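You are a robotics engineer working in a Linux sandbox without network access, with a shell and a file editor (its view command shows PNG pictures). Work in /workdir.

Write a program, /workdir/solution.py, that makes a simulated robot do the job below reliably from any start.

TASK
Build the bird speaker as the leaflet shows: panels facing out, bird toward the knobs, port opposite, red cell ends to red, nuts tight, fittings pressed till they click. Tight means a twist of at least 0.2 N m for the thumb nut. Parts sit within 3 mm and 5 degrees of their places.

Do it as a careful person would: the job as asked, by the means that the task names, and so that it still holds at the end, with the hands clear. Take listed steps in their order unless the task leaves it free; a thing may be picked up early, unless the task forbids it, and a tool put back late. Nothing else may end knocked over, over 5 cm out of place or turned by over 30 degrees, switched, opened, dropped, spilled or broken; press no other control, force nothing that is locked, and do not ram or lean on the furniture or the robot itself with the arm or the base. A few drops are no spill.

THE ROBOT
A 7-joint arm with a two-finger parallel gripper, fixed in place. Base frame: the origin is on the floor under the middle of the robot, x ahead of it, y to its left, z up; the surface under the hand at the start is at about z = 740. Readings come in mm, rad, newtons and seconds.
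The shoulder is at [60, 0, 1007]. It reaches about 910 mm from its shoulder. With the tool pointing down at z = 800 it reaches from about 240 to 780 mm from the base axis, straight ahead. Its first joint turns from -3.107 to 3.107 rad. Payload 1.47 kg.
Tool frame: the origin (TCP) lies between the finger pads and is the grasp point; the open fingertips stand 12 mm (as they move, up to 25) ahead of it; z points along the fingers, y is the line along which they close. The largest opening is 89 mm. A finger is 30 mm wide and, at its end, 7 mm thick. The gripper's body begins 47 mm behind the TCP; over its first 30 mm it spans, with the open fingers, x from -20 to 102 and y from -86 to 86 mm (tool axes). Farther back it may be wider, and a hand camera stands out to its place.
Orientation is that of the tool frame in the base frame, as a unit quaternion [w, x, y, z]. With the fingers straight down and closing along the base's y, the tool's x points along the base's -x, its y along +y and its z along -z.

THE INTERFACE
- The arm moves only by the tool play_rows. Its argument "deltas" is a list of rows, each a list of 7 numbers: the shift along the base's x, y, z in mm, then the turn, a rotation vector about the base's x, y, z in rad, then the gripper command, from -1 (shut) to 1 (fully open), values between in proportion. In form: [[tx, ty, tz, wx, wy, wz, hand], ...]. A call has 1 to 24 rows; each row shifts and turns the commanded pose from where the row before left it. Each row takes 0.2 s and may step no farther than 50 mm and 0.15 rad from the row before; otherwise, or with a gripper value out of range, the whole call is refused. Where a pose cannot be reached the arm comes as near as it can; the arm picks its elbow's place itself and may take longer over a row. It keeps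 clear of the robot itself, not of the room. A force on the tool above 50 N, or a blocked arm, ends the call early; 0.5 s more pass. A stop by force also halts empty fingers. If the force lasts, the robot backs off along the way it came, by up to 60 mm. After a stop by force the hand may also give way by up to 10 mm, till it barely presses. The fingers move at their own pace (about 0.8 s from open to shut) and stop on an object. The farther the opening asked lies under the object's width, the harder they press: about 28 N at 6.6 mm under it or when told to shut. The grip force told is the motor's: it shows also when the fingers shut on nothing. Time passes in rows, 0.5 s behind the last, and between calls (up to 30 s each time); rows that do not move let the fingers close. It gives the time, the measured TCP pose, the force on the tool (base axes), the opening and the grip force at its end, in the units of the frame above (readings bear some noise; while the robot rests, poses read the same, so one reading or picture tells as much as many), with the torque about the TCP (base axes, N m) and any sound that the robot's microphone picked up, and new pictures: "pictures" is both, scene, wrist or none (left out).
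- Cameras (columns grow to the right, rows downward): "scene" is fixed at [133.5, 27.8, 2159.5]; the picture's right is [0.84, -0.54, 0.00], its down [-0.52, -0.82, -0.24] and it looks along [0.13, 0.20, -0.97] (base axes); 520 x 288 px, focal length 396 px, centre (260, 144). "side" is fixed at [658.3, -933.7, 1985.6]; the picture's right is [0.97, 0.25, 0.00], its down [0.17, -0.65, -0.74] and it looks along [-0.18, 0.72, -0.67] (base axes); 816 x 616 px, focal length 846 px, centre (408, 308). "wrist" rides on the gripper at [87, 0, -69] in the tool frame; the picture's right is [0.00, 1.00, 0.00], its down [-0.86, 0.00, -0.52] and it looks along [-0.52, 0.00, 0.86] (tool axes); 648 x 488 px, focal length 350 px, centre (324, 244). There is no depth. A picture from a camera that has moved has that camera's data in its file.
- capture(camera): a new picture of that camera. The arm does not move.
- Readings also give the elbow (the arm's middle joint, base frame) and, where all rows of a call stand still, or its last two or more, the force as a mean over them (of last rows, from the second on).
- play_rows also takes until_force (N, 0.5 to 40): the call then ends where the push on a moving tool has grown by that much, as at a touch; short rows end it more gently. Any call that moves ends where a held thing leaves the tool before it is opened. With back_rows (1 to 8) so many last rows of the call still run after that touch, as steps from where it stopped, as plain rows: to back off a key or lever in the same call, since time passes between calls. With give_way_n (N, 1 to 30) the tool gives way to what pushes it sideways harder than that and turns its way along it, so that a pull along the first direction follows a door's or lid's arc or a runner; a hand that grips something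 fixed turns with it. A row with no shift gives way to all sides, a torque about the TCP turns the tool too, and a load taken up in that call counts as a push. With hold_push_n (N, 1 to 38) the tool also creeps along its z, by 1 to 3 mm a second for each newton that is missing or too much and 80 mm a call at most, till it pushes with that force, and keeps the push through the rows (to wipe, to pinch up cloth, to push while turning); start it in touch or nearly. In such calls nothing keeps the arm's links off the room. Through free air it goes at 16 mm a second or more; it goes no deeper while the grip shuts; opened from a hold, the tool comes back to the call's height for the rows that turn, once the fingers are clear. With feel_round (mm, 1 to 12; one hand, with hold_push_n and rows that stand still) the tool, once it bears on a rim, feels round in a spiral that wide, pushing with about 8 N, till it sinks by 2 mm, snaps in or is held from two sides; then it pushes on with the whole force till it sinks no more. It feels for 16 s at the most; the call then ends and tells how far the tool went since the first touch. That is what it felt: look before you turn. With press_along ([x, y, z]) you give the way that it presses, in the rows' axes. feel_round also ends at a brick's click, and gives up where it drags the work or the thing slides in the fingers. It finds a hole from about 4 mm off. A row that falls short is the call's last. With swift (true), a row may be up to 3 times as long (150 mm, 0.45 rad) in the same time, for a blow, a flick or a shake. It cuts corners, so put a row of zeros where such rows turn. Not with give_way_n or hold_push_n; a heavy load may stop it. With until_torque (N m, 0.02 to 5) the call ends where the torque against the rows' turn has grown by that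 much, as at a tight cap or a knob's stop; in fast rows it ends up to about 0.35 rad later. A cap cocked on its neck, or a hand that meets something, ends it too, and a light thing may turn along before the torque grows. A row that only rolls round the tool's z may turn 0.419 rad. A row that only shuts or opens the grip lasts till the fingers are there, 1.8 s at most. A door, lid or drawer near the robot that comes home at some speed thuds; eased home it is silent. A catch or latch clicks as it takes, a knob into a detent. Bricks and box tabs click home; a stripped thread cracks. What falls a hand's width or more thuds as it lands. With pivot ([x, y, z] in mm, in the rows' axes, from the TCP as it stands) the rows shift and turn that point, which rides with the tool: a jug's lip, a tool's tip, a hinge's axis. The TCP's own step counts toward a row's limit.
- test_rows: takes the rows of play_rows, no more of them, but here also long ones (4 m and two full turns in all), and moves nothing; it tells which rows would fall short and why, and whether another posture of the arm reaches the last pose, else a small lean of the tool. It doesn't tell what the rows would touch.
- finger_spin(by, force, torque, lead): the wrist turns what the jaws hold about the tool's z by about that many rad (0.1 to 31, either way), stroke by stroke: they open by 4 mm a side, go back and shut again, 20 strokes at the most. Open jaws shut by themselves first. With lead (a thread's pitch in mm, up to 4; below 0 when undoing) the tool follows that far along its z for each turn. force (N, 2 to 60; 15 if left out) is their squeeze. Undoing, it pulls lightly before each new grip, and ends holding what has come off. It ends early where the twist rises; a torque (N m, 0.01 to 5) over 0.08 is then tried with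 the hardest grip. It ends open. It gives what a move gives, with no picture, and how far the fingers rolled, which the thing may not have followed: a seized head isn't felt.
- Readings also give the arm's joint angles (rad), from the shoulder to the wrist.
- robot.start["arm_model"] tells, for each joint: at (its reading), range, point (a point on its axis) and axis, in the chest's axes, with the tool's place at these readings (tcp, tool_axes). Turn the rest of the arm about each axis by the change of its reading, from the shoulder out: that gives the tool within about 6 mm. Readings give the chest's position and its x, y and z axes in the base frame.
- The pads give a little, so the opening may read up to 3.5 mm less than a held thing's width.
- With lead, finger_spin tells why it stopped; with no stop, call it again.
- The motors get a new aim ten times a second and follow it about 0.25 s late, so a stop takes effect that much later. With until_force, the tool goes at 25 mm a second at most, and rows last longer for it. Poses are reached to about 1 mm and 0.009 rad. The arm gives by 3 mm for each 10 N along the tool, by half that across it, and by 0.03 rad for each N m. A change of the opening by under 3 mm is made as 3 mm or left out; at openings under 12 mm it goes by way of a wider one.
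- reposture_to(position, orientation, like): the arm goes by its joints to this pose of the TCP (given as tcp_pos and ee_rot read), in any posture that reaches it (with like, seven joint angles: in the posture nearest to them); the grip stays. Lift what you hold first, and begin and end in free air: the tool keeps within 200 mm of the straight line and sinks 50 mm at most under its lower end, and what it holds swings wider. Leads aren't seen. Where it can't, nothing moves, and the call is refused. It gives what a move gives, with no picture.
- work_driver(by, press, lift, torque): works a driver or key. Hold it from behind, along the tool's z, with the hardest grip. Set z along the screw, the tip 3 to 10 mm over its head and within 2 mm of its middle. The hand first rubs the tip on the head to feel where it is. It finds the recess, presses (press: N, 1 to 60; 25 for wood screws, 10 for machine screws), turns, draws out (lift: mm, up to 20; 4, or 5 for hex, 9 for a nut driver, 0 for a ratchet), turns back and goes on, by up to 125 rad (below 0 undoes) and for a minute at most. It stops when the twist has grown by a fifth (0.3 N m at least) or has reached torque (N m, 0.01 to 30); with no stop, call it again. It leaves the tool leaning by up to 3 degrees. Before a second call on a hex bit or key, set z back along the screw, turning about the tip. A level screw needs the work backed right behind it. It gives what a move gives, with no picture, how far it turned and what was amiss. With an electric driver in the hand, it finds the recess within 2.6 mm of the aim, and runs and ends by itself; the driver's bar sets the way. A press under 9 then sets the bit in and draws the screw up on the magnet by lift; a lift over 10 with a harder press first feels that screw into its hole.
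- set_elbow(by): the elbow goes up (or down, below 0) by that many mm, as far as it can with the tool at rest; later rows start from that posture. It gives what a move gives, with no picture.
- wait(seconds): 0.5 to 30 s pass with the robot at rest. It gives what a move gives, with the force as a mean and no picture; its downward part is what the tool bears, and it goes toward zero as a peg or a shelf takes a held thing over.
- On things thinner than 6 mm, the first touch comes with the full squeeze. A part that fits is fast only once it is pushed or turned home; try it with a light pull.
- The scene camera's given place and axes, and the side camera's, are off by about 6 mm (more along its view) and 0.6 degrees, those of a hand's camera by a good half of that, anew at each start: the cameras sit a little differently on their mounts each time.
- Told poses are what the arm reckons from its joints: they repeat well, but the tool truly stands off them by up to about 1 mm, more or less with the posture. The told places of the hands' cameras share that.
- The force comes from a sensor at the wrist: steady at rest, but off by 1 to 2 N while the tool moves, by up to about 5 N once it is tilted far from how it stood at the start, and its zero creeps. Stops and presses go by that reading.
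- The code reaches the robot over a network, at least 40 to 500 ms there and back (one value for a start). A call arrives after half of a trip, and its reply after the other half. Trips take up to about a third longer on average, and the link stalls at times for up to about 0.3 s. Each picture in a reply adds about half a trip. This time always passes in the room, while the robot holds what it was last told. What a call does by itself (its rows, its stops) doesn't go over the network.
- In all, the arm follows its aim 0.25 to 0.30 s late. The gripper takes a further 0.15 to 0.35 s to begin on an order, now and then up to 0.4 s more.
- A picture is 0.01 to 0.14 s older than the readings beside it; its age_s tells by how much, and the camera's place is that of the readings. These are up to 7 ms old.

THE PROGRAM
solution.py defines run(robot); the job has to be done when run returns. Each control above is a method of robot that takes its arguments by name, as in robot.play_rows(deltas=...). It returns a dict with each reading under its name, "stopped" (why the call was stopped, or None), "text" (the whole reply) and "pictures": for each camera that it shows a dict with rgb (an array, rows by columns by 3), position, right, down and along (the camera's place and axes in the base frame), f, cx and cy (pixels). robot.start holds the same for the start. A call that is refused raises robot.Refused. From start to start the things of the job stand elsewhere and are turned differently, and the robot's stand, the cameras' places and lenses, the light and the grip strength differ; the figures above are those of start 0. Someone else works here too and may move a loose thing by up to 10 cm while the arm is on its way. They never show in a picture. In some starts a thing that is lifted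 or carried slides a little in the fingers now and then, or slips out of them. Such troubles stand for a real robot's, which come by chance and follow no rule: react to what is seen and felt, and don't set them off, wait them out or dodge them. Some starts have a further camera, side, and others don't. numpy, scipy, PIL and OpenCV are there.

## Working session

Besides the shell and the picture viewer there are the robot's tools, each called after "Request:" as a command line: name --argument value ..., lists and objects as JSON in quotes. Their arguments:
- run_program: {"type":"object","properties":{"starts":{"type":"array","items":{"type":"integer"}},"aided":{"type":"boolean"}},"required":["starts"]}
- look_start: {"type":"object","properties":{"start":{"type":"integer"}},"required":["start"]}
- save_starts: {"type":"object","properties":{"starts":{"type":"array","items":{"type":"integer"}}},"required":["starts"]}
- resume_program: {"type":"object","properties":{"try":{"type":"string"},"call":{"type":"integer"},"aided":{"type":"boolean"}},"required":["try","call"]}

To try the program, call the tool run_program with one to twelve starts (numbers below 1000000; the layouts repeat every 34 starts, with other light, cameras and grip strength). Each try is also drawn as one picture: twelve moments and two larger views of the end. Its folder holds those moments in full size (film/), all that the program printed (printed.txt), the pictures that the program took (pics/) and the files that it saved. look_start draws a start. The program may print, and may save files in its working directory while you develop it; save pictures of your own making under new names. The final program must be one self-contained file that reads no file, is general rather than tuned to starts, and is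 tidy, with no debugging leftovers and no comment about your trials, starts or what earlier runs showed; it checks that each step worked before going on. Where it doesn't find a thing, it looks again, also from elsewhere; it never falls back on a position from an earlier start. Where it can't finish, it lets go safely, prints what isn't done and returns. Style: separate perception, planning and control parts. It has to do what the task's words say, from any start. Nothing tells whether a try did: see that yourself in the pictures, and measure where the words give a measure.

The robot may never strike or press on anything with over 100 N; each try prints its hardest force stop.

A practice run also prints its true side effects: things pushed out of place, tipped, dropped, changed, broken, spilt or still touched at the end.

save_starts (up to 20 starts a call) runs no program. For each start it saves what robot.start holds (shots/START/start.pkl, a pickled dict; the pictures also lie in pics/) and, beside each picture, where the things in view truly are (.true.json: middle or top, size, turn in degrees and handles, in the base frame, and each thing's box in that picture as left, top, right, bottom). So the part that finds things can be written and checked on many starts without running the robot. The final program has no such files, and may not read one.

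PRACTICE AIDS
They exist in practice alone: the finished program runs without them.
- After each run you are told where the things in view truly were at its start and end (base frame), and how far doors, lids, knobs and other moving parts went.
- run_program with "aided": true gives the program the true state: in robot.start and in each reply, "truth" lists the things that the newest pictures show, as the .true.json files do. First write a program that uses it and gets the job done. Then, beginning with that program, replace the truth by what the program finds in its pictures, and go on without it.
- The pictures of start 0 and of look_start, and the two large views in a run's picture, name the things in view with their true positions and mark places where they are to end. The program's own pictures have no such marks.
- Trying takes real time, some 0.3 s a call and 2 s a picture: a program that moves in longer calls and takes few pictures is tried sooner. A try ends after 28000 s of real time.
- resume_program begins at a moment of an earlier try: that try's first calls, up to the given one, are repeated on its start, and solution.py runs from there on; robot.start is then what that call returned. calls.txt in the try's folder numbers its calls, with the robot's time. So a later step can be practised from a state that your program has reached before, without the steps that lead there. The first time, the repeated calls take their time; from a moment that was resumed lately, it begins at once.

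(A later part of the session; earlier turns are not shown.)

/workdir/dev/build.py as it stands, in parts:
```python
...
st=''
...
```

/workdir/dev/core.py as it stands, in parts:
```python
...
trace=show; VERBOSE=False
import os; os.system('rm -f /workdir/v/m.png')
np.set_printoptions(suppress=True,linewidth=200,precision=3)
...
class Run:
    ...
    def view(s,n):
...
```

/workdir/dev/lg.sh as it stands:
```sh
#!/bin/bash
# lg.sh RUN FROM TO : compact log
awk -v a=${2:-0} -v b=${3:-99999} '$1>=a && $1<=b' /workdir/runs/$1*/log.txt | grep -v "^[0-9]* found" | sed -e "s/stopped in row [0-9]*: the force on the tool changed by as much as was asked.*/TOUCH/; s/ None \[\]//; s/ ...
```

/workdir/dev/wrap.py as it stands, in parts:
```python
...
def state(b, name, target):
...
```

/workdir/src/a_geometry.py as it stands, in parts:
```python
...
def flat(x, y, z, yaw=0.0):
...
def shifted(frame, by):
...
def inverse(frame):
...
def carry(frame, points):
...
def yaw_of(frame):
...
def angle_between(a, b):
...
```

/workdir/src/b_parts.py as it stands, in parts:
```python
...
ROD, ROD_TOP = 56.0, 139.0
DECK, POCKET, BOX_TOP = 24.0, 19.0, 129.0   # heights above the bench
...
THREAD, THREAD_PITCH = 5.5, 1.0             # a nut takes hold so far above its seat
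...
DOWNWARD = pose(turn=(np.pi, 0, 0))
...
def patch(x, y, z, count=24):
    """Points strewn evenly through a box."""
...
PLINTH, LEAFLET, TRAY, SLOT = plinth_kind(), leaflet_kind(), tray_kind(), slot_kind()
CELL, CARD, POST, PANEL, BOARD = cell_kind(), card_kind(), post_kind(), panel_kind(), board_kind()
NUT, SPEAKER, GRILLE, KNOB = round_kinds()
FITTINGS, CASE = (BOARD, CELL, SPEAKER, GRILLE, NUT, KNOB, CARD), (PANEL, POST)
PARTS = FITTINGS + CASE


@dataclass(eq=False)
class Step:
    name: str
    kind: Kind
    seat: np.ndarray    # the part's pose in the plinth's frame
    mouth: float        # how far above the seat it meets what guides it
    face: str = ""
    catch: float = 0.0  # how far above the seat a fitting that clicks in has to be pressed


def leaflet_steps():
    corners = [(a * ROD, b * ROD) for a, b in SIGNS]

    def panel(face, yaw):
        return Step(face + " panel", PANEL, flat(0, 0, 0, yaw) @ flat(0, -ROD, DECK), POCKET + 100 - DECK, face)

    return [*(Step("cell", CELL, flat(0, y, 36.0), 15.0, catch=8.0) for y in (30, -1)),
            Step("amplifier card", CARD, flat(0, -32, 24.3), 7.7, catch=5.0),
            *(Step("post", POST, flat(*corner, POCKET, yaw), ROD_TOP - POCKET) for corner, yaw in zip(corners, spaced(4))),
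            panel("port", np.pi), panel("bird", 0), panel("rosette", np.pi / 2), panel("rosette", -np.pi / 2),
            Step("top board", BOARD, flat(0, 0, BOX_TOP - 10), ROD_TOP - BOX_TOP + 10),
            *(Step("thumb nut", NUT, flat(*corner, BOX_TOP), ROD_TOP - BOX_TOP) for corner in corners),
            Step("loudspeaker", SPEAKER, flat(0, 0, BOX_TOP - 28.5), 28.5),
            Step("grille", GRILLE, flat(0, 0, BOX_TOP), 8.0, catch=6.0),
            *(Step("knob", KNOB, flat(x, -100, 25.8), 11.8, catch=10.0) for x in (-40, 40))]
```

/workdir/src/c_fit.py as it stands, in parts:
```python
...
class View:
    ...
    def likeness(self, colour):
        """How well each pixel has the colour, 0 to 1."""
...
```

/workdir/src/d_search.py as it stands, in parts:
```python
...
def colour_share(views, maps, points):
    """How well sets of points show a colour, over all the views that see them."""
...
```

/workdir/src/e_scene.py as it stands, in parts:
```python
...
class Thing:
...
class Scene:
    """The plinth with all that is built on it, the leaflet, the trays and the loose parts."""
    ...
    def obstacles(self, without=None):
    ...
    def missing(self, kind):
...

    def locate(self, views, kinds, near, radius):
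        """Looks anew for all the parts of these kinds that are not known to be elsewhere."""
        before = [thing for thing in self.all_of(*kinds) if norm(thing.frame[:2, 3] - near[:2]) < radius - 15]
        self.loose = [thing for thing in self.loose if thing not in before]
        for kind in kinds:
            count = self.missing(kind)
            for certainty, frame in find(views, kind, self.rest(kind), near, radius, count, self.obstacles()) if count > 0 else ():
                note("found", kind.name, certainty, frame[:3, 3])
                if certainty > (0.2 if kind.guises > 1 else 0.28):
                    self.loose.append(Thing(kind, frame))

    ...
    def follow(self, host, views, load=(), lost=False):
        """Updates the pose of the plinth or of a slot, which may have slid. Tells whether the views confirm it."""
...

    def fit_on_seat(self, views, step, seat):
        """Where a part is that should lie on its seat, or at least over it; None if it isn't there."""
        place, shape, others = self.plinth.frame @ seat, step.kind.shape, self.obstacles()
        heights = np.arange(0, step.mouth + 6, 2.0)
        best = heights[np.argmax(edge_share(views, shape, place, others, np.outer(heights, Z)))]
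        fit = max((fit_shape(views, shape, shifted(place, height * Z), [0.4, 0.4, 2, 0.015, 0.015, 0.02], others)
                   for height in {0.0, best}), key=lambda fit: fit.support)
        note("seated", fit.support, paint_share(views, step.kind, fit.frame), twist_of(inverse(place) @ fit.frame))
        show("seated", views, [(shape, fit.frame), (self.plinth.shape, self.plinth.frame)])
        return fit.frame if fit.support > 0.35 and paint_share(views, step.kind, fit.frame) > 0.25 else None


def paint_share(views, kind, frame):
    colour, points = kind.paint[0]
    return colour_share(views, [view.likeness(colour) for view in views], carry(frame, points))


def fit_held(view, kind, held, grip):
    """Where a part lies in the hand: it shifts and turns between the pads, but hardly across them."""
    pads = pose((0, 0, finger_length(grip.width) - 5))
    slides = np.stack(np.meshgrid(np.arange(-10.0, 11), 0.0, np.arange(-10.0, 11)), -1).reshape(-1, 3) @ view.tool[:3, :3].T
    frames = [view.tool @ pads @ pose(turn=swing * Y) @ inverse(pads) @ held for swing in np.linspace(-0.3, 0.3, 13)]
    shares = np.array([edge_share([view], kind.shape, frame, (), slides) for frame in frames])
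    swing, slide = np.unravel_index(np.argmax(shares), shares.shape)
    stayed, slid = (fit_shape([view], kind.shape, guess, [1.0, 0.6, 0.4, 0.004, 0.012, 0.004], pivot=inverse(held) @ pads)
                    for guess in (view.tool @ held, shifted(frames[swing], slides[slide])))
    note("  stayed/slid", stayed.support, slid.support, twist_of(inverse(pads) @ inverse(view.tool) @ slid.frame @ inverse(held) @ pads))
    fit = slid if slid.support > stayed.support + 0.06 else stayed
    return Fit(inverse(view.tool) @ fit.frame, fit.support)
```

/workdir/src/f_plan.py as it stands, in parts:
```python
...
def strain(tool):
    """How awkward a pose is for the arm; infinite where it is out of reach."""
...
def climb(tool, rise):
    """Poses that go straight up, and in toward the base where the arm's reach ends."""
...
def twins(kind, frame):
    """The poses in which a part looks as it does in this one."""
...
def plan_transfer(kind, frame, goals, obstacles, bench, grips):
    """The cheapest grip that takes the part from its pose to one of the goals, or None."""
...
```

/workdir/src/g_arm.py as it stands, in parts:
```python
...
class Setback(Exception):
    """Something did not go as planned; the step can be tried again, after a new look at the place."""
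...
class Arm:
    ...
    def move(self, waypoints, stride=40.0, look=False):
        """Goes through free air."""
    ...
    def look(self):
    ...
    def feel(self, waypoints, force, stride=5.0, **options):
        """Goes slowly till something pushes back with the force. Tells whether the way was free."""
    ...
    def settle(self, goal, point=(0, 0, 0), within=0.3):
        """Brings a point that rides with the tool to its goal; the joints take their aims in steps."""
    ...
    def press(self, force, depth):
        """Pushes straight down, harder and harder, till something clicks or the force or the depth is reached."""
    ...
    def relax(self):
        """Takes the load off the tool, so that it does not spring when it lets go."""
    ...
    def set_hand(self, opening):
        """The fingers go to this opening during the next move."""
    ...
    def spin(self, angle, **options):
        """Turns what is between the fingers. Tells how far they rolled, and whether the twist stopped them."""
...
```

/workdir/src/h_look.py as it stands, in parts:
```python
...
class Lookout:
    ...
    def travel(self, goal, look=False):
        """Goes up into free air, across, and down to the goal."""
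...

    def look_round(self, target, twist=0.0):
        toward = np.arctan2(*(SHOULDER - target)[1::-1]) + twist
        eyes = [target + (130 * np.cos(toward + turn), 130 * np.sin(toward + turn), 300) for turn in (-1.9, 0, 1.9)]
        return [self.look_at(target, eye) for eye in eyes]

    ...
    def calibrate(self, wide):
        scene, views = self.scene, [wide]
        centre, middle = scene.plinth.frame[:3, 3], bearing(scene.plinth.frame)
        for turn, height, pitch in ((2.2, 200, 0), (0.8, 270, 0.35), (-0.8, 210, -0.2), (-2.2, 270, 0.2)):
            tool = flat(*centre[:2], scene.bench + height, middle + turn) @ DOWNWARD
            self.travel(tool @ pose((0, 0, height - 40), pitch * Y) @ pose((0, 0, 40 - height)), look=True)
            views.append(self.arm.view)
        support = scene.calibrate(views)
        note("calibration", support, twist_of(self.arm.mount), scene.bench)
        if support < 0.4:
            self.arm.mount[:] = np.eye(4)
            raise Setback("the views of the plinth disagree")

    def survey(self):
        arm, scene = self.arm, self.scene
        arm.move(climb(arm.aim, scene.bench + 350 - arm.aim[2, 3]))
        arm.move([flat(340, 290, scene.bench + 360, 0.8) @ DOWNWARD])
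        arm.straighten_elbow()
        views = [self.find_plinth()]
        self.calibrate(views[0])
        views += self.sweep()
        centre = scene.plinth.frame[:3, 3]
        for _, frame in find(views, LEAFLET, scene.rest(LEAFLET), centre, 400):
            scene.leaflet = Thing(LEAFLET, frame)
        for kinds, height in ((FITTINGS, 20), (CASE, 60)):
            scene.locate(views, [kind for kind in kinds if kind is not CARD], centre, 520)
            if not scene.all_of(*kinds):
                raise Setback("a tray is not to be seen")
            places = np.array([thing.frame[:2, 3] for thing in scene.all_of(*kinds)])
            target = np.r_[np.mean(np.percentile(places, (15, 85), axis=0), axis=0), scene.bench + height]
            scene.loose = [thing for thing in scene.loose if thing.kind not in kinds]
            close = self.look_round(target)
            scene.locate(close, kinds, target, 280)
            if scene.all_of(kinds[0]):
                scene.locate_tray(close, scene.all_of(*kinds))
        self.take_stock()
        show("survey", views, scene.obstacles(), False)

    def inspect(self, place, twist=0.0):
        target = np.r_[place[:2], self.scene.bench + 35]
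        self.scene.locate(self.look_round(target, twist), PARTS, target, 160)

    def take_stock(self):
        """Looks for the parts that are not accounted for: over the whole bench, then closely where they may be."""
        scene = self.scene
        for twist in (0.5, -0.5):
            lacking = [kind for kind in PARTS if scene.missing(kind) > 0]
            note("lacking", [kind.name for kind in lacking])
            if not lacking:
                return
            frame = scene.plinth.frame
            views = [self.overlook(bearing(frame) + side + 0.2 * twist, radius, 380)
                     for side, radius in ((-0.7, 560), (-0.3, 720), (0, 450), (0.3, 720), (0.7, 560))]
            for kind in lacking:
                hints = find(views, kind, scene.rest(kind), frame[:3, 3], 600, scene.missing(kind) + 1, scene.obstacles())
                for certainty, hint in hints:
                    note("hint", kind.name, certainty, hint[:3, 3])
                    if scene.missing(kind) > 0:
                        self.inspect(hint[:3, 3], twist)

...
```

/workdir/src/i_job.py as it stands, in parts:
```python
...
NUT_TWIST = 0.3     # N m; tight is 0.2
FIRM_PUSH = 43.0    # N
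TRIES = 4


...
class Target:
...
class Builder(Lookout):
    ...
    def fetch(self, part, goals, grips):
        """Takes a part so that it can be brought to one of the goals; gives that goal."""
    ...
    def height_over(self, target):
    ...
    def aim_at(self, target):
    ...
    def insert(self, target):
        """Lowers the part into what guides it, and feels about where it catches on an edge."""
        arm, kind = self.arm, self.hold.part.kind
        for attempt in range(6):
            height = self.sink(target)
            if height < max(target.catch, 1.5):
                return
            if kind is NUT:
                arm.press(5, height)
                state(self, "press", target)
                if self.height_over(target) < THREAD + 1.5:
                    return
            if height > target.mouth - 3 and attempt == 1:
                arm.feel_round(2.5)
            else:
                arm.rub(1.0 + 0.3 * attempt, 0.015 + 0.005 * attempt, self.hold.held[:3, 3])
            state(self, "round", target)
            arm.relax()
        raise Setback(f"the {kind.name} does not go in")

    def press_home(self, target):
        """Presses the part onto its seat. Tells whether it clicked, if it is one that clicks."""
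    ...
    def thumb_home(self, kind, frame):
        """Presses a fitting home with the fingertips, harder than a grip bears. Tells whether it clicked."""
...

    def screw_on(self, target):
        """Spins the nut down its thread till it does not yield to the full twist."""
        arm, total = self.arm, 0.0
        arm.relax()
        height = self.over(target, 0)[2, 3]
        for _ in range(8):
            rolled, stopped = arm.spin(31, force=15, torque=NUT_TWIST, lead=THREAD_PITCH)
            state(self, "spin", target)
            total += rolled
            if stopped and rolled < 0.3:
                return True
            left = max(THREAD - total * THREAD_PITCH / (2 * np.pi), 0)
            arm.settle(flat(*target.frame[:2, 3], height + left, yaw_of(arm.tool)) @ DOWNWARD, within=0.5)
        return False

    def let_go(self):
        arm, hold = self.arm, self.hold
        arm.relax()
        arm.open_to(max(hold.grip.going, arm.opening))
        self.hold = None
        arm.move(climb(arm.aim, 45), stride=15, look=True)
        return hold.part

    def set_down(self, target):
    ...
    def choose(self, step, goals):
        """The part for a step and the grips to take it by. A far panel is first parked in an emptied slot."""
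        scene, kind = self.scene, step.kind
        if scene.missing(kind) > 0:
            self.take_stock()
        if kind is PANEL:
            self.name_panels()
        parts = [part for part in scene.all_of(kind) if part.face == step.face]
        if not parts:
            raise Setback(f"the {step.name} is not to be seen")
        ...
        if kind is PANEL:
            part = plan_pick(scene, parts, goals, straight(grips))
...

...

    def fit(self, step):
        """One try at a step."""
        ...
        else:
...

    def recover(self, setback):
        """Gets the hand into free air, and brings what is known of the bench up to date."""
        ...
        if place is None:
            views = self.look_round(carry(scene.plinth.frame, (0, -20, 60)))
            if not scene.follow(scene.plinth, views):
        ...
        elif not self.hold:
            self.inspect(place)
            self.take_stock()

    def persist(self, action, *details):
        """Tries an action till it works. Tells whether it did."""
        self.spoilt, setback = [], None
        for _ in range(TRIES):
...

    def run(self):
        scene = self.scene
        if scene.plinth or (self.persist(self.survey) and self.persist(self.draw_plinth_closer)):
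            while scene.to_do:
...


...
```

```bash
cd /workdir; python3 - <<'E'
def sub(f,a,b,n=1):
    s=open(f).read(); assert a in s,(f,a); open(f,'w').write(s.replace(a,b,n))
def cut(f,a,b,new):
    s=open(f).read(); i=s.index(a); j=s.index(b,i); open(f,'w').write(s[:i]+new+s[j:])
f='src/e_scene.py'
sub(f,'''    def locate(self,''','''    def read_holders(self, views):
        """Turns each cell's seat so that its red end comes to the holder's red end."""
        reds = [view.likeness("red") for view in views]
        for step in (step for step in self.to_do if step.kind is CELL):
            seats = twins(SLOT, step.seat)
            shares = [colour_share(views, reds, carry(self.plinth.frame @ seat, HOLDER_END)) for seat in seats]
            note("holder", *shares)
            step.seat = seats[np.argmax(shares)]

    def locate(self,''')
cut(f,'def paint_share','def fit_held','''def paint_share(views, kind, frame):
    return min(colour_share(views, [view.likeness(colour) for view in views], carry(frame, points)) for colour, points in kind.paint)


''')
sub('src/b_parts.py','PARTS = FITTINGS + CASE\n','PARTS = FITTINGS + CASE\nHOLDER_END = patch((34, 36.5), (-7, 7), (5.8, 5.8))     # the wall at a seated cell\'s red end\n')
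sub('src/h_look.py','''            raise Setback("the views of the plinth disagree")
''','''            raise Setback("the views of the plinth disagree")
        scene.read_holders(views[1:])
''')
f='src/i_job.py'
cut(f,'    def screw_on','    def let_go','''    def screw_on(self, frame, left):
        """Spins a nut down what is left of its thread, till it does not yield to the full twist."""
        arm = self.arm
        for _ in range(8):
            rolled, stopped = arm.spin(31, force=15, torque=NUT_TWIST, lead=THREAD_PITCH)
            note("spin", rolled, stopped, carry(inverse(frame), arm.tool[:3, 3]), arm.opening, arm.reply["stopped"])
            if stopped and rolled < 0.3:
                return True
            left = max(left - rolled * THREAD_PITCH / (2 * np.pi), 0)
            centre = carry(frame, NUT.grips[0].tool[:3, 3] + left * Z)
            arm.settle(flat(*centre, yaw_of(arm.tool)) @ DOWNWARD, within=0.5)
        return False

    def tighten(self, frame, height):
        """Goes back to a nut that is on its rod. Tells whether it is tight now."""
        arm = self.arm
        plan = plan_transfer(NUT, frame, [frame], self.scene.obstacles(), self.scene.bench, NUT.grips)
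        if plan is None:
            return False
        tool = shifted(frame, max(height, 0) * Z) @ plan.grip.tool
        arm.set_hand(plan.grip.coming)
        self.travel(shifted(tool, 15 * Z))
        tight = arm.feel([tool], 6, stride=3) and self.screw_on(frame, height)
        arm.move(climb(arm.aim, 45), stride=15)
        return tight

''')
sub(f,'''        if scene.missing(kind) > 0:
            self.take_stock()
''','''        if self.stock_in_doubt or scene.missing(kind) > 0:
            self.take_stock()
''')
cut(f,'    def fit(self','    def recover','''    def bring(self, step):
        """Takes a part to its seat, makes it fast as far as the grip allows, and lets go."""
        arm, scene = self.arm, self.scene
        goals = twins(step.kind, scene.plinth.frame @ step.seat)
        if self.hold:
            goal = min(goals, key=lambda goal: strain(goal @ inverse(self.hold.held)) + angle_between(goal, arm.tool @ self.hold.held))
        else:
            part, grips = self.choose(step, goals)
            goal = self.fetch(part, goals, grips)
        target = Target(scene.plinth, inverse(scene.plinth.frame) @ goal, step.mouth, step.catch)
        self.aim_at(target)
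        clicks = arm.clicks
        self.insert(target)
        if step.kind is NUT:
            arm.relax()
            self.fast = self.screw_on(target.frame, THREAD)
        else:
            self.fast = arm.clicks > clicks or self.press_home(target)
        self.let_go()

    def find_on_seat(self, step, views=None):
        """The pose of the step's part if it lies on its seat or just over it, else None."""
        scene = self.scene
        place = scene.plinth.frame @ step.seat
        views = views or self.look_round(place[:3, 3], height=min(place[2, 3] - scene.bench, 60))
        if not scene.follow(scene.plinth, views, [(step.kind.shape, place)]):
            return None
        return scene.fit_on_seat(views, step)

    def fit(self, step):
        """One try at a step. An earlier try may have left the part in the hand, or on its seat."""
        scene, kind = self.scene, step.kind
        frame = self.find_on_seat(step) if not self.hold and scene.missing(kind) > 0 else None
        if frame is None:
            self.fast = False
            self.bring(step)
            frame = self.find_on_seat(step, [self.arm.view])
            if frame is None or not self.fast and not step.catch or frame[2, 3] > scene.bench + step.seat[2, 3] + SEATED:
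                frame = self.find_on_seat(step)
        place = scene.plinth.frame @ step.seat
        if frame is None:
            raise Setback(f"the {step.name} is not in its place", place[:3, 3])
        height = frame[2, 3] - place[2, 3]
        if height > (SEATED if self.fast else max(step.catch, SEATED)):
            scene.loose.append(Thing(kind, frame, step.face))
            raise Setback(f"the {step.name} has not gone down to its seat")
        if not self.fast and step.catch:
            self.fast = self.tighten(place, height) if kind is NUT else self.thumb_home(kind, place)
            if not self.fast:
                raise Setback(f"the {step.name} is not fast")
            if self.find_on_seat(step, [self.arm.look()]) is None and self.find_on_seat(step) is None:
                raise Setback(f"the {step.name} has left its place", place[:3, 3])

''')
sub(f,'''            self.inspect(place)
            self.take_stock()
''','''            self.inspect(place)
            self.stock_in_doubt = True
''')
sub(f,'''        self.spoilt, setback = [], None''','''        self.spoilt, self.fast, setback = [], False, None''')
sub(f,'''            if height < max(target.catch, 1.5):
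                return
            if kind is NUT:
                arm.press(5, height)
                state(self, "press", target)
                if self.height_over(target) < THREAD + 1.5:
                    return
''','''            if kind is NUT:
                arm.press(5, height)
                state(self, "press", target)
                height = self.height_over(target)
            if height < max(target.catch, 1.5):
                return
''')
sub(f,'TRIES = 4\n','SEATED = 2.6        # mm; a part that seems higher over its seat is not down\nTRIES = 5\n')
sub('src/b_parts.py','flat(*corner, BOX_TOP), ROD_TOP - BOX_TOP) for','flat(*corner, BOX_TOP), ROD_TOP - BOX_TOP, catch=THREAD + 1.5) for')
sub('src/b_parts.py','# how far above the seat a fitting that clicks in has to be pressed','# from this height over the seat it has to be pressed or screwed home')
f='src/h_look.py'
sub(f,'''    def look_round(self, target, twist=0.0):
''','''    def look_round(self, place, height, twist=0.0):
        """Views from three sides of a place at this height over the bench."""
        target = np.r_[place[:2], self.scene.bench + height]
''')
sub(f,'''            target = np.r_[np.mean(np.percentile(places, (15, 85), axis=0), axis=0), scene.bench + height]
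''','''            middle = np.mean(np.percentile(places, (15, 85), axis=0), axis=0)
''')
sub(f,'''            close = self.look_round(target)
            scene.locate(close, kinds, target, 280)''','''            close = self.look_round(middle, height)
            scene.locate(close, kinds, middle, 280)''')
cut(f,'    def inspect','    def take_stock','''    def inspect(self, place, twist=0.0):
        self.scene.locate(self.look_round(place, 35, twist), PARTS, place, 160)

''')
sub(f,'''        scene = self.scene
        for twist in (0.5, -0.5):''','''        scene, self.stock_in_doubt = self.scene, False
        for twist in (0.5, -0.5):''')
sub(f,'''        self.hold = None

    @property''','''        self.hold = None
        self.stock_in_doubt = False

    @property''')
sub('src/i_job.py','self.look_round(carry(scene.plinth.frame, (0, -20, 60)))','self.look_round(carry(scene.plinth.frame, (0, -20, 0)), 60)')
f='src/e_scene.py'
sub(f,'def fit_on_seat(self, views, step, seat):','def fit_on_seat(self, views, step):')
sub(f,'self.plinth.frame @ seat, step.kind.shape, self.obstacles()','self.plinth.frame @ step.seat, step.kind.shape, self.obstacles()')
E
cat > /tmp/a.py <<'E'
exec(open('/workdir/dev/core.py').read())
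VERBOSE=True
for d in sorted(glob.glob('/workdir/runs/008*')):
    R=Run(d.split('/')[-1]); st=R.states[0]; S=Scene(); S.plinth=Thing(PLINTH,st['plinth']['frame'])
    note=lambda *a: print(*[x if isinstance(x,str) else '%.2f'%x for x in a],end='  ')
    S.read_holders([R.view(n) for n in list(R.w)[3:7]]); print()
E
python3 /tmp/a.py; python3 -m pyflakes --version; python3 dev/build.py
```

```text
holder 0.98 0.00  holder 0.98 0.00  
holder 0.98 0.00  holder 0.98 0.00  
holder 0.98 0.00  holder 0.98 0.00  
holder 0.98 0.00  holder 0.98 0.00  
holder 0.98 0.00  holder 0.98 0.00  
holder 0.98 0.00  holder 0.98 0.00  
holder 0.98 0.00  holder 0.98 0.00  
holder 0.98 0.00  holder 0.98 0.00  
python3.13: No module named pyflakes
```

Request:
run_program --starts '[1,2,3,4,6,7]' --aided true

```text
start 1: the program ran to its end; ended at 378 s after 151 calls; force stops 0; side effects: none; picture: runs/018_start1/film.png
truly, at the start (base frame, mm): speaker plinth middle [237.0, 409.0, 809.0], turned -53.0 degrees; corner post middle [-97.0, 618.0, 796.0], turned -43.0 degrees; corner post middle [-54.0, 576.0, 796.0], turned 47.0 degrees; corner post middle [2.0, 589.0, 796.0], turned -45.0 degrees; corner post middle [34.0, 494.0, 796.0], turned -43.0 degrees; bird panel middle [-7.0, 670.0, 793.0], turned -43.0 degrees; port panel middle [84.0, 591.0, 793.0], turned -43.0 degrees; rosette panel middle [55.0, 735.0, 793.0], turned -43.0 degrees; rosette panel middle [142.0, 652.0, 793.0], turned -43.0 degrees; top board middle [474.0, 285.0, 761.0], turned -46.0 degrees; small loudspeaker middle [581.0, 228.0, 764.0], turned -46.0 degrees; brass grille middle [528.0, 175.0, 752.0], turned -46.0 degrees; amplifier card middle [363.0, 238.0, 771.0], turned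 -46.0 degrees; battery cell middle [432.0, 189.0, 755.0], turned -46.0 degrees; wooden knob middle [484.0, 124.0, 754.0], turned -46.0 degrees; battery cell middle [407.0, 165.0, 755.0], turned -46.0 degrees
truly, at the end (base frame, mm): speaker plinth middle [237.0, 409.0, 809.0], turned -53.0 degrees; corner post middle [-97.0, 618.0, 796.0], turned -43.0 degrees; corner post middle [-54.0, 576.0, 796.0], turned 47.0 degrees; corner post middle [2.0, 589.0, 796.0], turned -45.0 degrees; corner post middle [34.0, 494.0, 796.0], turned -43.0 degrees; bird panel middle [-7.0, 670.0, 793.0], turned -43.0 degrees; port panel middle [84.0, 591.0, 793.0], turned -43.0 degrees; rosette panel middle [55.0, 735.0, 793.0], turned -43.0 degrees; rosette panel middle [142.0, 652.0, 793.0], turned -43.0 degrees; top board middle [474.0, 285.0, 761.0], turned -46.0 degrees; small loudspeaker middle [580.0, 228.0, 764.0], turned -46.0 degrees; brass grille middle [528.0, 175.0, 752.0], turned -46.0 degrees; amplifier card middle [363.0, 238.0, 771.0], turned -46.0 degrees; battery cell middle [280.0, 442.0, 776.0], turned -52.0 degrees; wooden knob middle [483.0, 124.0, 754.0], turned -46.0 degrees; battery cell middle [407.0, 165.0, 755.0], turned -46.0 degrees
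Setback: the cell has not gone down to its seat.
Setback: the cell is not where it was seen.
Setback: the cell is not fast.
Setback: the cell is not fast.
Setback: the cell is not fast.
built 0

start 2: the program ran to its end; ended at 891 s after 347 calls; force stops 0; side effects: spk bird is still touched; picture: runs/018_start2/film.png
truly, at the start (base frame, mm): speaker plinth middle [447.0, 499.0, 809.0], turned -57.0 degrees; corner post middle [61.0, 711.0, 796.0], turned -44.0 degrees; corner post middle [104.0, 669.0, 796.0], turned 46.0 degrees; corner post middle [146.0, 628.0, 796.0], turned 46.0 degrees; corner post middle [189.0, 586.0, 796.0], turned -44.0 degrees; bird panel middle [152.0, 762.0, 793.0], turned -44.0 degrees; port panel middle [241.0, 682.0, 793.0], turned -44.0 degrees; rosette panel middle [214.0, 826.0, 793.0], turned -44.0 degrees; rosette panel middle [300.0, 742.0, 793.0], turned -44.0 degrees; top board middle [650.0, 335.0, 761.0], turned -48.0 degrees; small loudspeaker middle [754.0, 273.0, 764.0], turned -48.0 degrees; brass grille middle [700.0, 223.0, 752.0], turned -48.0 degrees; amplifier card middle [537.0, 292.0, 771.0], turned -48.0 degrees; battery cell middle [604.0, 240.0, 755.0], turned -49.0 degrees; wooden knob middle [653.0, 173.0, 754.0], turned -48.0 degrees; battery cell middle [578.0, 218.0, 755.0], turned -49.0 degrees
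truly, at the end (base frame, mm): speaker plinth middle [427.0, 464.0, 809.0], turned -37.0 degrees; corner post middle [430.0, 562.0, 809.0], turned -127.0 degrees; corner post middle [363.0, 472.0, 809.0], turned -35.0 degrees; corner post middle [452.0, 405.0, 809.0], turned 52.0 degrees; corner post middle [519.0, 495.0, 809.0], turned 143.0 degrees; bird panel middle [406.0, 436.0, 948.0], turned -37.0 degrees; port panel middle [476.0, 530.0, 811.0], turned 143.0 degrees; rosette panel middle [208.0, 818.0, 793.0], turned -45.0 degrees; rosette panel middle [293.0, 733.0, 793.0], turned -45.0 degrees; top board middle [650.0, 335.0, 761.0], turned -48.0 degrees; small loudspeaker middle [754.0, 273.0, 764.0], turned -48.0 degrees; brass grille middle [700.0, 223.0, 752.0], turned -48.0 degrees; amplifier card middle [418.0, 454.0, 791.0], turned -37.0 degrees; battery cell middle [459.0, 507.0, 776.0], turned -37.0 degrees; wooden knob middle [653.0, 173.0, 754.0], turned -48.0 degrees; battery cell middle [440.0, 482.0, 776.0], turned -37.0 degrees
Setback: a panel is not where it was seen.
Setback: the slot is not where it was seen.
Setback: the panel does not go in.
Setback: the panel does not go in.
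Setback: the panel does not go in.
Setback: the panel does not go in.
built 8

start 3: the program ran to its end; ended at 460 s after 167 calls; force stops 0; side effects: none; picture: runs/018_start3/film.png
truly, at the start (base frame, mm): speaker plinth middle [246.0, 407.0, 809.0], turned 95.0 degrees; corner post middle [-88.0, 616.0, 796.0], turned -42.0 degrees; corner post middle [-34.0, 650.0, 796.0], turned -17.0 degrees; corner post middle [16.0, 590.0, 796.0], turned 1.0 degrees; corner post middle [45.0, 495.0, 796.0], turned -42.0 degrees; bird panel middle [1.0, 670.0, 793.0], turned -42.0 degrees; port panel middle [93.0, 593.0, 793.0], turned -42.0 degrees; rosette panel middle [61.0, 736.0, 793.0], turned -42.0 degrees; rosette panel middle [150.0, 656.0, 793.0], turned -42.0 degrees; top board middle [493.0, 276.0, 761.0], turned -41.0 degrees; small loudspeaker middle [604.0, 228.0, 764.0], turned -41.0 degrees; brass grille middle [557.0, 171.0, 752.0], turned -41.0 degrees; amplifier card middle [387.0, 219.0, 771.0], turned -41.0 degrees; battery cell middle [459.0, 176.0, 755.0], turned -41.0 degrees; wooden knob middle [517.0, 116.0, 754.0], turned -41.0 degrees; battery cell middle [437.0, 150.0, 755.0], turned -41.0 degrees
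truly, at the end (base frame, mm): speaker plinth middle [246.0, 407.0, 809.0], turned 95.0 degrees; corner post middle [-88.0, 616.0, 796.0], turned -42.0 degrees; corner post middle [-34.0, 650.0, 796.0], turned -17.0 degrees; corner post middle [283.0, 353.0, 809.0], turned 95.0 degrees; corner post middle [274.0, 465.0, 809.0], turned -175.0 degrees; bird panel middle [0.0, 669.0, 793.0], turned -42.0 degrees; port panel middle [93.0, 593.0, 793.0], turned -42.0 degrees; rosette panel middle [61.0, 736.0, 793.0], turned -42.0 degrees; rosette panel middle [150.0, 656.0, 793.0], turned -42.0 degrees; top board middle [493.0, 276.0, 761.0], turned -41.0 degrees; small loudspeaker middle [604.0, 228.0, 764.0], turned -41.0 degrees; brass grille middle [557.0, 171.0, 752.0], turned -41.0 degrees; amplifier card middle [260.0, 407.0, 791.0], turned 95.0 degrees; battery cell middle [193.0, 402.0, 776.0], turned 95.0 degrees; wooden knob middle [517.0, 116.0, 754.0], turned -41.0 degrees; battery cell middle [223.0, 405.0, 776.0], turned 95.0 degrees
Setback: the post is not where it was seen.
Setback: the post is not where it was seen.
Setback: the post is not where it was seen.
Setback: the post is not where it was seen.
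Setback: the post is not where it was seen.
built 5

start 4: the program ran to its end; ended at 267 s after 78 calls; force stops 0; side effects: none; picture: runs/018_start4/film.png
truly, at the start (base frame, mm): speaker plinth middle [252.0, 478.0, 809.0], turned -100.0 degrees; corner post middle [-76.0, 695.0, 796.0], turned -45.0 degrees; corner post middle [-26.0, 729.0, 796.0], turned 111.0 degrees; corner post middle [9.0, 610.0, 796.0], turned 45.0 degrees; corner post middle [52.0, 568.0, 796.0], turned -45.0 degrees; bird panel middle [16.0, 745.0, 793.0], turned -45.0 degrees; port panel middle [105.0, 663.0, 793.0], turned -45.0 degrees; rosette panel middle [80.0, 808.0, 793.0], turned -45.0 degrees; rosette panel middle [164.0, 723.0, 793.0], turned -45.0 degrees; top board middle [491.0, 342.0, 761.0], turned -50.0 degrees; small loudspeaker middle [594.0, 278.0, 764.0], turned -50.0 degrees; brass grille middle [538.0, 229.0, 752.0], turned -50.0 degrees; amplifier card middle [377.0, 302.0, 771.0], turned -50.0 degrees; battery cell middle [443.0, 249.0, 755.0], turned -50.0 degrees; wooden knob middle [490.0, 181.0, 754.0], turned -50.0 degrees; battery cell middle [417.0, 227.0, 755.0], turned -50.0 degrees
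truly, at the end (base frame, mm): speaker plinth middle [252.0, 478.0, 809.0], turned -100.0 degrees; corner post middle [-76.0, 695.0, 796.0], turned -45.0 degrees; corner post middle [-26.0, 729.0, 796.0], turned 111.0 degrees; corner post middle [9.0, 610.0, 796.0], turned 45.0 degrees; corner post middle [52.0, 568.0, 796.0], turned -45.0 degrees; bird panel middle [16.0, 745.0, 793.0], turned -45.0 degrees; port panel middle [105.0, 663.0, 793.0], turned -45.0 degrees; rosette panel middle [80.0, 808.0, 793.0], turned -45.0 degrees; rosette panel middle [164.0, 723.0, 793.0], turned -45.0 degrees; top board middle [491.0, 342.0, 761.0], turned -50.0 degrees; small loudspeaker middle [594.0, 278.0, 764.0], turned -50.0 degrees; brass grille middle [538.0, 229.0, 752.0], turned -50.0 degrees; amplifier card middle [377.0, 302.0, 771.0], turned -50.0 degrees; battery cell middle [304.0, 469.0, 776.0], turned -100.0 degrees; wooden knob middle [490.0, 181.0, 754.0], turned -50.0 degrees; battery cell middle [417.0, 227.0, 755.0], turned -50.0 degrees
Setback: the cell is not where it was seen.
Setback: the cell is not where it was seen.
Setback: the cell is not where it was seen.
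Setback: the cell is not where it was seen.
Setback: the cell is not where it was seen.
Setback: the cell is not where it was seen.
Setback: the cell is not where it was seen.
built 1

start 6: the program ran to its end; ended at 194 s after 42 calls; force stops 0; side effects: none; picture: runs/018_start6/film.png
truly, at the start (base frame, mm): speaker plinth middle [454.0, 443.0, 809.0], turned 155.0 degrees; corner post middle [84.0, 666.0, 796.0], turned -49.0 degrees; corner post middle [268.0, 689.0, 796.0], turned -154.0 degrees; corner post middle [174.0, 635.0, 796.0], turned 112.0 degrees; corner post middle [201.0, 529.0, 796.0], turned -49.0 degrees; bird panel middle [179.0, 708.0, 793.0], turned -49.0 degrees; port panel middle [261.0, 620.0, 793.0], turned -49.0 degrees; rosette panel middle [247.0, 766.0, 793.0], turned -49.0 degrees; rosette panel middle [325.0, 675.0, 793.0], turned -49.0 degrees; top board middle [680.0, 309.0, 761.0], turned -52.0 degrees; small loudspeaker middle [780.0, 241.0, 764.0], turned -52.0 degrees; brass grille middle [722.0, 194.0, 752.0], turned -52.0 degrees; amplifier card middle [565.0, 274.0, 771.0], turned -52.0 degrees; battery cell middle [627.0, 218.0, 755.0], turned -52.0 degrees; wooden knob middle [672.0, 148.0, 754.0], turned -52.0 degrees; battery cell middle [600.0, 197.0, 755.0], turned -52.0 degrees
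truly, at the end (base frame, mm): speaker plinth middle [454.0, 443.0, 809.0], turned 155.0 degrees; corner post middle [84.0, 666.0, 796.0], turned -49.0 degrees; corner post middle [268.0, 689.0, 796.0], turned -154.0 degrees; corner post middle [174.0, 635.0, 796.0], turned 112.0 degrees; corner post middle [201.0, 529.0, 796.0], turned -49.0 degrees; bird panel middle [179.0, 708.0, 793.0], turned -49.0 degrees; port panel middle [261.0, 620.0, 793.0], turned -49.0 degrees; rosette panel middle [247.0, 766.0, 793.0], turned -49.0 degrees; rosette panel middle [325.0, 675.0, 793.0], turned -49.0 degrees; top board middle [680.0, 309.0, 761.0], turned -52.0 degrees; small loudspeaker middle [780.0, 241.0, 764.0], turned -52.0 degrees; brass grille middle [722.0, 194.0, 752.0], turned -52.0 degrees; amplifier card middle [565.0, 274.0, 771.0], turned -52.0 degrees; battery cell middle [627.0, 218.0, 755.0], turned -52.0 degrees; wooden knob middle [672.0, 148.0, 754.0], turned -52.0 degrees; battery cell middle [600.0, 197.0, 755.0], turned -52.0 degrees
Setback: the cell is not where it was seen.
Setback: the cell is not where it was seen.
Setback: the cell is not where it was seen.
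Setback: the cell is not where it was seen.
Setback: the cell is not where it was seen.
built 0

start 7: the program ran to its end; ended at 876 s after 384 calls; force stops 0; side effects: spk bird is still touched; picture: runs/018_start7/film.png
truly, at the start (base frame, mm): speaker plinth middle [457.0, 489.0, 809.0], turned 60.0 degrees; corner post middle [111.0, 696.0, 796.0], turned -46.0 degrees; corner post middle [225.0, 628.0, 796.0], turned -128.0 degrees; corner post middle [198.0, 671.0, 796.0], turned 172.0 degrees; corner post middle [237.0, 567.0, 796.0], turned -46.0 degrees; bird panel middle [204.0, 744.0, 793.0], turned -46.0 degrees; port panel middle [291.0, 662.0, 793.0], turned -46.0 degrees; rosette panel middle [268.0, 807.0, 793.0], turned -46.0 degrees; rosette panel middle [352.0, 721.0, 793.0], turned -46.0 degrees; top board middle [679.0, 330.0, 761.0], turned -38.0 degrees; small loudspeaker middle [792.0, 288.0, 764.0], turned -38.0 degrees; brass grille middle [748.0, 229.0, 752.0], turned -38.0 degrees; amplifier card middle [576.0, 268.0, 771.0], turned -38.0 degrees; battery cell middle [650.0, 229.0, 755.0], turned -38.0 degrees; wooden knob middle [711.0, 172.0, 754.0], turned -38.0 degrees; battery cell middle [629.0, 202.0, 755.0], turned -38.0 degrees
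truly, at the end (base frame, mm): speaker plinth middle [448.0, 478.0, 809.0], turned 60.0 degrees; corner post middle [408.0, 566.0, 809.0], turned -120.0 degrees; corner post middle [448.0, 413.0, 809.0], turned 62.0 degrees; corner post middle [351.0, 469.0, 809.0], turned -32.0 degrees; corner post middle [504.0, 510.0, 809.0], turned 150.0 degrees; bird panel middle [397.0, 370.0, 950.0], turned 60.0 degrees; port panel middle [378.0, 519.0, 811.0], turned -120.0 degrees; rosette panel middle [260.0, 797.0, 793.0], turned -47.0 degrees; rosette panel middle [342.0, 710.0, 793.0], turned -47.0 degrees; top board middle [679.0, 330.0, 761.0], turned -38.0 degrees; small loudspeaker middle [792.0, 288.0, 764.0], turned -38.0 degrees; brass grille middle [748.0, 229.0, 752.0], turned -38.0 degrees; amplifier card middle [460.0, 471.0, 790.0], turned 60.0 degrees; battery cell middle [402.0, 505.0, 776.0], turned 60.0 degrees; wooden knob middle [711.0, 172.0, 754.0], turned -38.0 degrees; battery cell middle [428.0, 489.0, 776.0], turned 60.0 degrees
Setback: the slot is not where it was seen.
Setback: the panel does not go in.
Setback: the panel does not go in.
Setback: the panel does not go in.
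Setback: the panel does not go in.
built 8
```

```bash
cd /workdir; for d in runs/018*; do echo "== $d $(tail -1 $d/log.txt | cut -c1-80)"; grep -n "SETBACK\|Trace" $d/log.txt | cut -c1-170 | head -8; done
```

```text
== runs/018_start1 150 SETBACK the cell is not fast None
61:44 SETBACK the cell has not gone down to its seat None
65:50 SETBACK the cell is not where it was seen [280.94 441.75 779.21]
70:84 SETBACK the cell is not fast None
76:117 SETBACK the cell is not fast None
82:150 SETBACK the cell is not fast None
== runs/018_start2 346 SETBACK the panel does not go in None
169:209 SETBACK a panel is not where it was seen [151.99 763.09 745.47]
202:248 SETBACK the slot is not where it was seen None
223:271 SETBACK the panel does not go in None
244:293 SETBACK the panel does not go in None
265:318 SETBACK the panel does not go in None
286:346 SETBACK the panel does not go in None
== runs/018_start3 166 SETBACK the post is not where it was seen [-89.54 613.8  745.94]
129:146 SETBACK the post is not where it was seen [-89.95 614.32 745.94]
136:151 SETBACK the post is not where it was seen [-90.27 613.58 745.88]
143:156 SETBACK the post is not where it was seen [-90.8  613.64 745.84]
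150:161 SETBACK the post is not where it was seen [-90.47 613.63 745.75]
157:166 SETBACK the post is not where it was seen [-89.54 613.8  745.94]
== runs/018_start4 77 SETBACK the cell is not where it was seen [415.92 226.92 755.01]
50:18 SETBACK the cell is not where it was seen [441.9  248.98 755.18]
65:24 SETBACK the cell is not where it was seen [442.12 248.94 755.14]
95:53 SETBACK the cell is not where it was seen [415.99 226.92 755.06]
109:59 SETBACK the cell is not where it was seen [416.11 226.77 755.11]
123:65 SETBACK the cell is not where it was seen [415.9  226.95 755.03]
137:71 SETBACK the cell is not where it was seen [415.9  227.01 755.04]
151:77 SETBACK the cell is not where it was seen [415.92 226.92 755.01]
== runs/018_start6 41 SETBACK the cell is not where it was seen [628.08 218.5  755.07]
50:17 SETBACK the cell is not where it was seen [628.11 218.59 755.26]
65:23 SETBACK the cell is not where it was seen [628.13 218.48 755.18]
80:29 SETBACK the cell is not where it was seen [628.36 218.49 755.17]
95:35 SETBACK the cell is not where it was seen [628.26 218.41 755.16]
110:41 SETBACK the cell is not where it was seen [628.08 218.5  755.07]
== runs/018_start7 383 SETBACK the panel does not go in None
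192:245 SETBACK the slot is not where it was seen None
213:281 SETBACK the panel does not go in None
234:318 SETBACK the panel does not go in None
255:349 SETBACK the panel does not go in None
276:383 SETBACK the panel does not go in None
```

```bash
cd /workdir; for s in 1 3 4 6; do echo == $s; grep -h " spot \| seated\|calib" runs/018_start$s/log.txt | cut -c1-70 | head -14 | awk '{printf "%s; ", $0} END {print ""}'; done; W=130 dev/lg.sh 018_start1 18 84 | grep -v "stayed\|plinth"
```

```text
== 1
8 calibration 0.56 [2.1 3.8 5.5 | -6 2 -2] 740.20; 19 spot 0.64 0.36 [-1.8 0.8 -0.1 | -0 3 7]; 41 seated 0.69 0.20 [-0.1 0.1 0.8 | -0 -2 -0]; 44 seated 0.72 0.91 [-0.1 0.0 3.0 | -0 -6 0]; 50 spot 0.73 0.18 [-2.7 0.4 -0.0 | 0 16 4]; 57 seated 0.72 0.90 [0.0 -0.1 0.8 | -0 3 7]; 91 seated 0.70 0.90 [-0.0 -0.2 1.3 | -0 0 5]; 124 seated 0.67 0.90 [0.1 -0.3 2.0 | 0 -4 3]; 
== 3
8 calibration 0.71 [1.5 -1.5 -2.0 | -1 -0 -1] 740.03; 19 spot 0.75 0.91 [-0.3 0.8 0.0 | 0 1 2]; 45 seated 0.74 0.60 [0.1 0.1 -0.2 | -0 3 1]; 47 spot 0.72 0.91 [-0.1 0.6 -0.1 | 0 -2 -5]; 67 seated 0.72 0.65 [0.1 -0.0 -0.2 | -0 1 -3]; 69 spot 0.74 0.91 [-0.2 0.7 0.0 | 4 -3 -5]; 101 seated 0.80 0.91 [-0.1 -0.1 0.7 | 4 -7 1]; 102 spot 0.70 0.41 [-0.1 -0.3 -0.1 | -3 -1 -24]; 124 seated 0.69 0.48 [-0.2 -0.1 -1.9 | 6 1 -3]; 125 spot 0.77 0.70 [1.0 0.3 -0.1 | 3 -3 4]; 145 seated 0.64 0.72 [-0.1 -0.1 -1.0 | 1 -1 -8]; 146 spot 0.69 0.26 [0.1 -0.7 -0.2 | -4 -2 20]; 151 spot 0.68 0.25 [-0.3 0.1 -0.1 | -2 1 10]; 156 spot 0.68 0.23 [0.2 0.1 -0.1 | -2 -3 19]; 
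== 4
8 calibration 0.70 [2.9 0.1 3.2 | 7 0 -5] 740.12; 18 spot 0.68 0.30 [-0.0 -0.0 -0.1 | -0 -1 8]; 24 spot 0.70 0.28 [-0.3 -0.1 -0.0 | -0 4 0]; 30 spot 0.66 0.32 [-0.2 0.1 -0.0 | -0 -2 2]; 52 seated 0.74 0.36 [-0.1 -0.1 0.1 | -0 -8 1]; 53 spot 0.69 0.29 [-0.1 0.0 -0.1 | 0 1 3]; 59 spot 0.67 0.27 [-0.2 0.3 -0.1 | -0 3 2]; 65 spot 0.69 0.28 [-0.1 -0.1 -0.0 | -0 2 0]; 71 spot 0.71 0.27 [0.3 -0.1 -0.0 | 0 -13 -0]; 77 spot 0.66 0.28 [0.2 -0.3 -0.0 | -0 5 4]; 
== 6
8 calibration 0.68 [1.3 -3.6 3.0 | -5 5 -3] 740.17; 17 spot 0.74 0.27 [0.3 -0.1 -0.1 | -0 -7 1]; 23 spot 0.73 0.27 [0.3 0.0 -0.0 | -0 10 1]; 29 spot 0.72 0.27 [0.1 -0.1 -0.1 | -0 -1 6]; 35 spot 0.70 0.27 [0.1 0.2 -0.1 | 0 -3 0]; 41 spot 0.71 0.27 [0.1 0.0 -0.0 | 0 3 -1]; 
18 tray 0.56 [-59.5 -98.0 -8.6 | 27 -0 -3]
18 lacking []
18 ===== 0 cell t 88.30
18 plan 3.06 0.00
19 spot 0.64 0.36 [-1.8 0.8 -0.1 | -0 3 7]
23 grip 18.00 27.60 [0.6 0.9 0.4] [0.4 -0.1 -0.1 | -1 -0 3]
25 held 0.64 [-0.7 0.0 0.1 | -0 2 1]
26 held 0.60 [-0.6 0.1 0.0 | -0 3 2]
31 aimed [0.3 0.3 16.5 | -5 1 -1] [0. 0. 0.] c0 w18.0
32 down [0.2 0.5 6.0 | -5 1 -1] [0. 0.4 0.7] c0 w18.0 row 10: the force on the tool changed by as much 
37 press [0.3 0.0 0.3 | 5 -3 -1] [0.6 1.8 6.2] c1 w18.0 heard: snap
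41 seated 0.69 0.20 [-0.1 0.1 0.8 | -0 -2 -0]
44 seated 0.72 0.91 [-0.1 0.0 3.0 | -0 -6 0]
44 SETBACK the cell has not gone down to its seat None
48 plan 1.84 0.00
50 spot 0.73 0.18 [-2.7 0.4 -0.0 | 0 16 4]
50 SETBACK the cell is not where it was seen [280.94 441.75 779.21]
57 seated 0.72 0.90 [0.0 -0.1 0.8 | -0 3 7]
63 thumb touch 0.00 [0.2 -0.4 -0.2 | -1 -2 2] [-0.3 0.3 0.8]
78 thumb press [0.3 0.1 0.1 | -29 3 2] [ 3.3 1.3 41.7] 1
84 SETBACK the cell is not fast None
```

```bash
cd /workdir; cat > /tmp/a.py <<'E'
import cv2,glob,numpy as np
ims=[]
import sys
for r,n in [a.split(':') for a in sys.argv[2:]]:
    f=sorted(glob.glob(f'/workdir/runs/{r}/o_{int(n):04d}_*'))[-1]; im=cv2.imread(f); x0,y0,x1,y1=eval(sys.argv[1]); im=im[2*y0:2*y1,2*x0:2*x1].copy(); cv2.putText(im,r[-7:]+':'+n,(3,14),0,.5,(255,255,0)); ims.append(im)
c=max(1,min(len(ims),1960//ims[0].shape[1])); ims+=[ims[0]*0]*(-len(ims)%c)
cv2.imwrite('/workdir/v/m.png',np.vstack([np.hstack(ims[i:i+c]) for i in range(0,len(ims),c)]))
E
cp /tmp/a.py dev/mo.py; python3 dev/mo.py 240,130,410,330 018_start6:17 018_start4:18 018_start4:53 018_start3:146 018_start1:44
```

```text
(no output)
```

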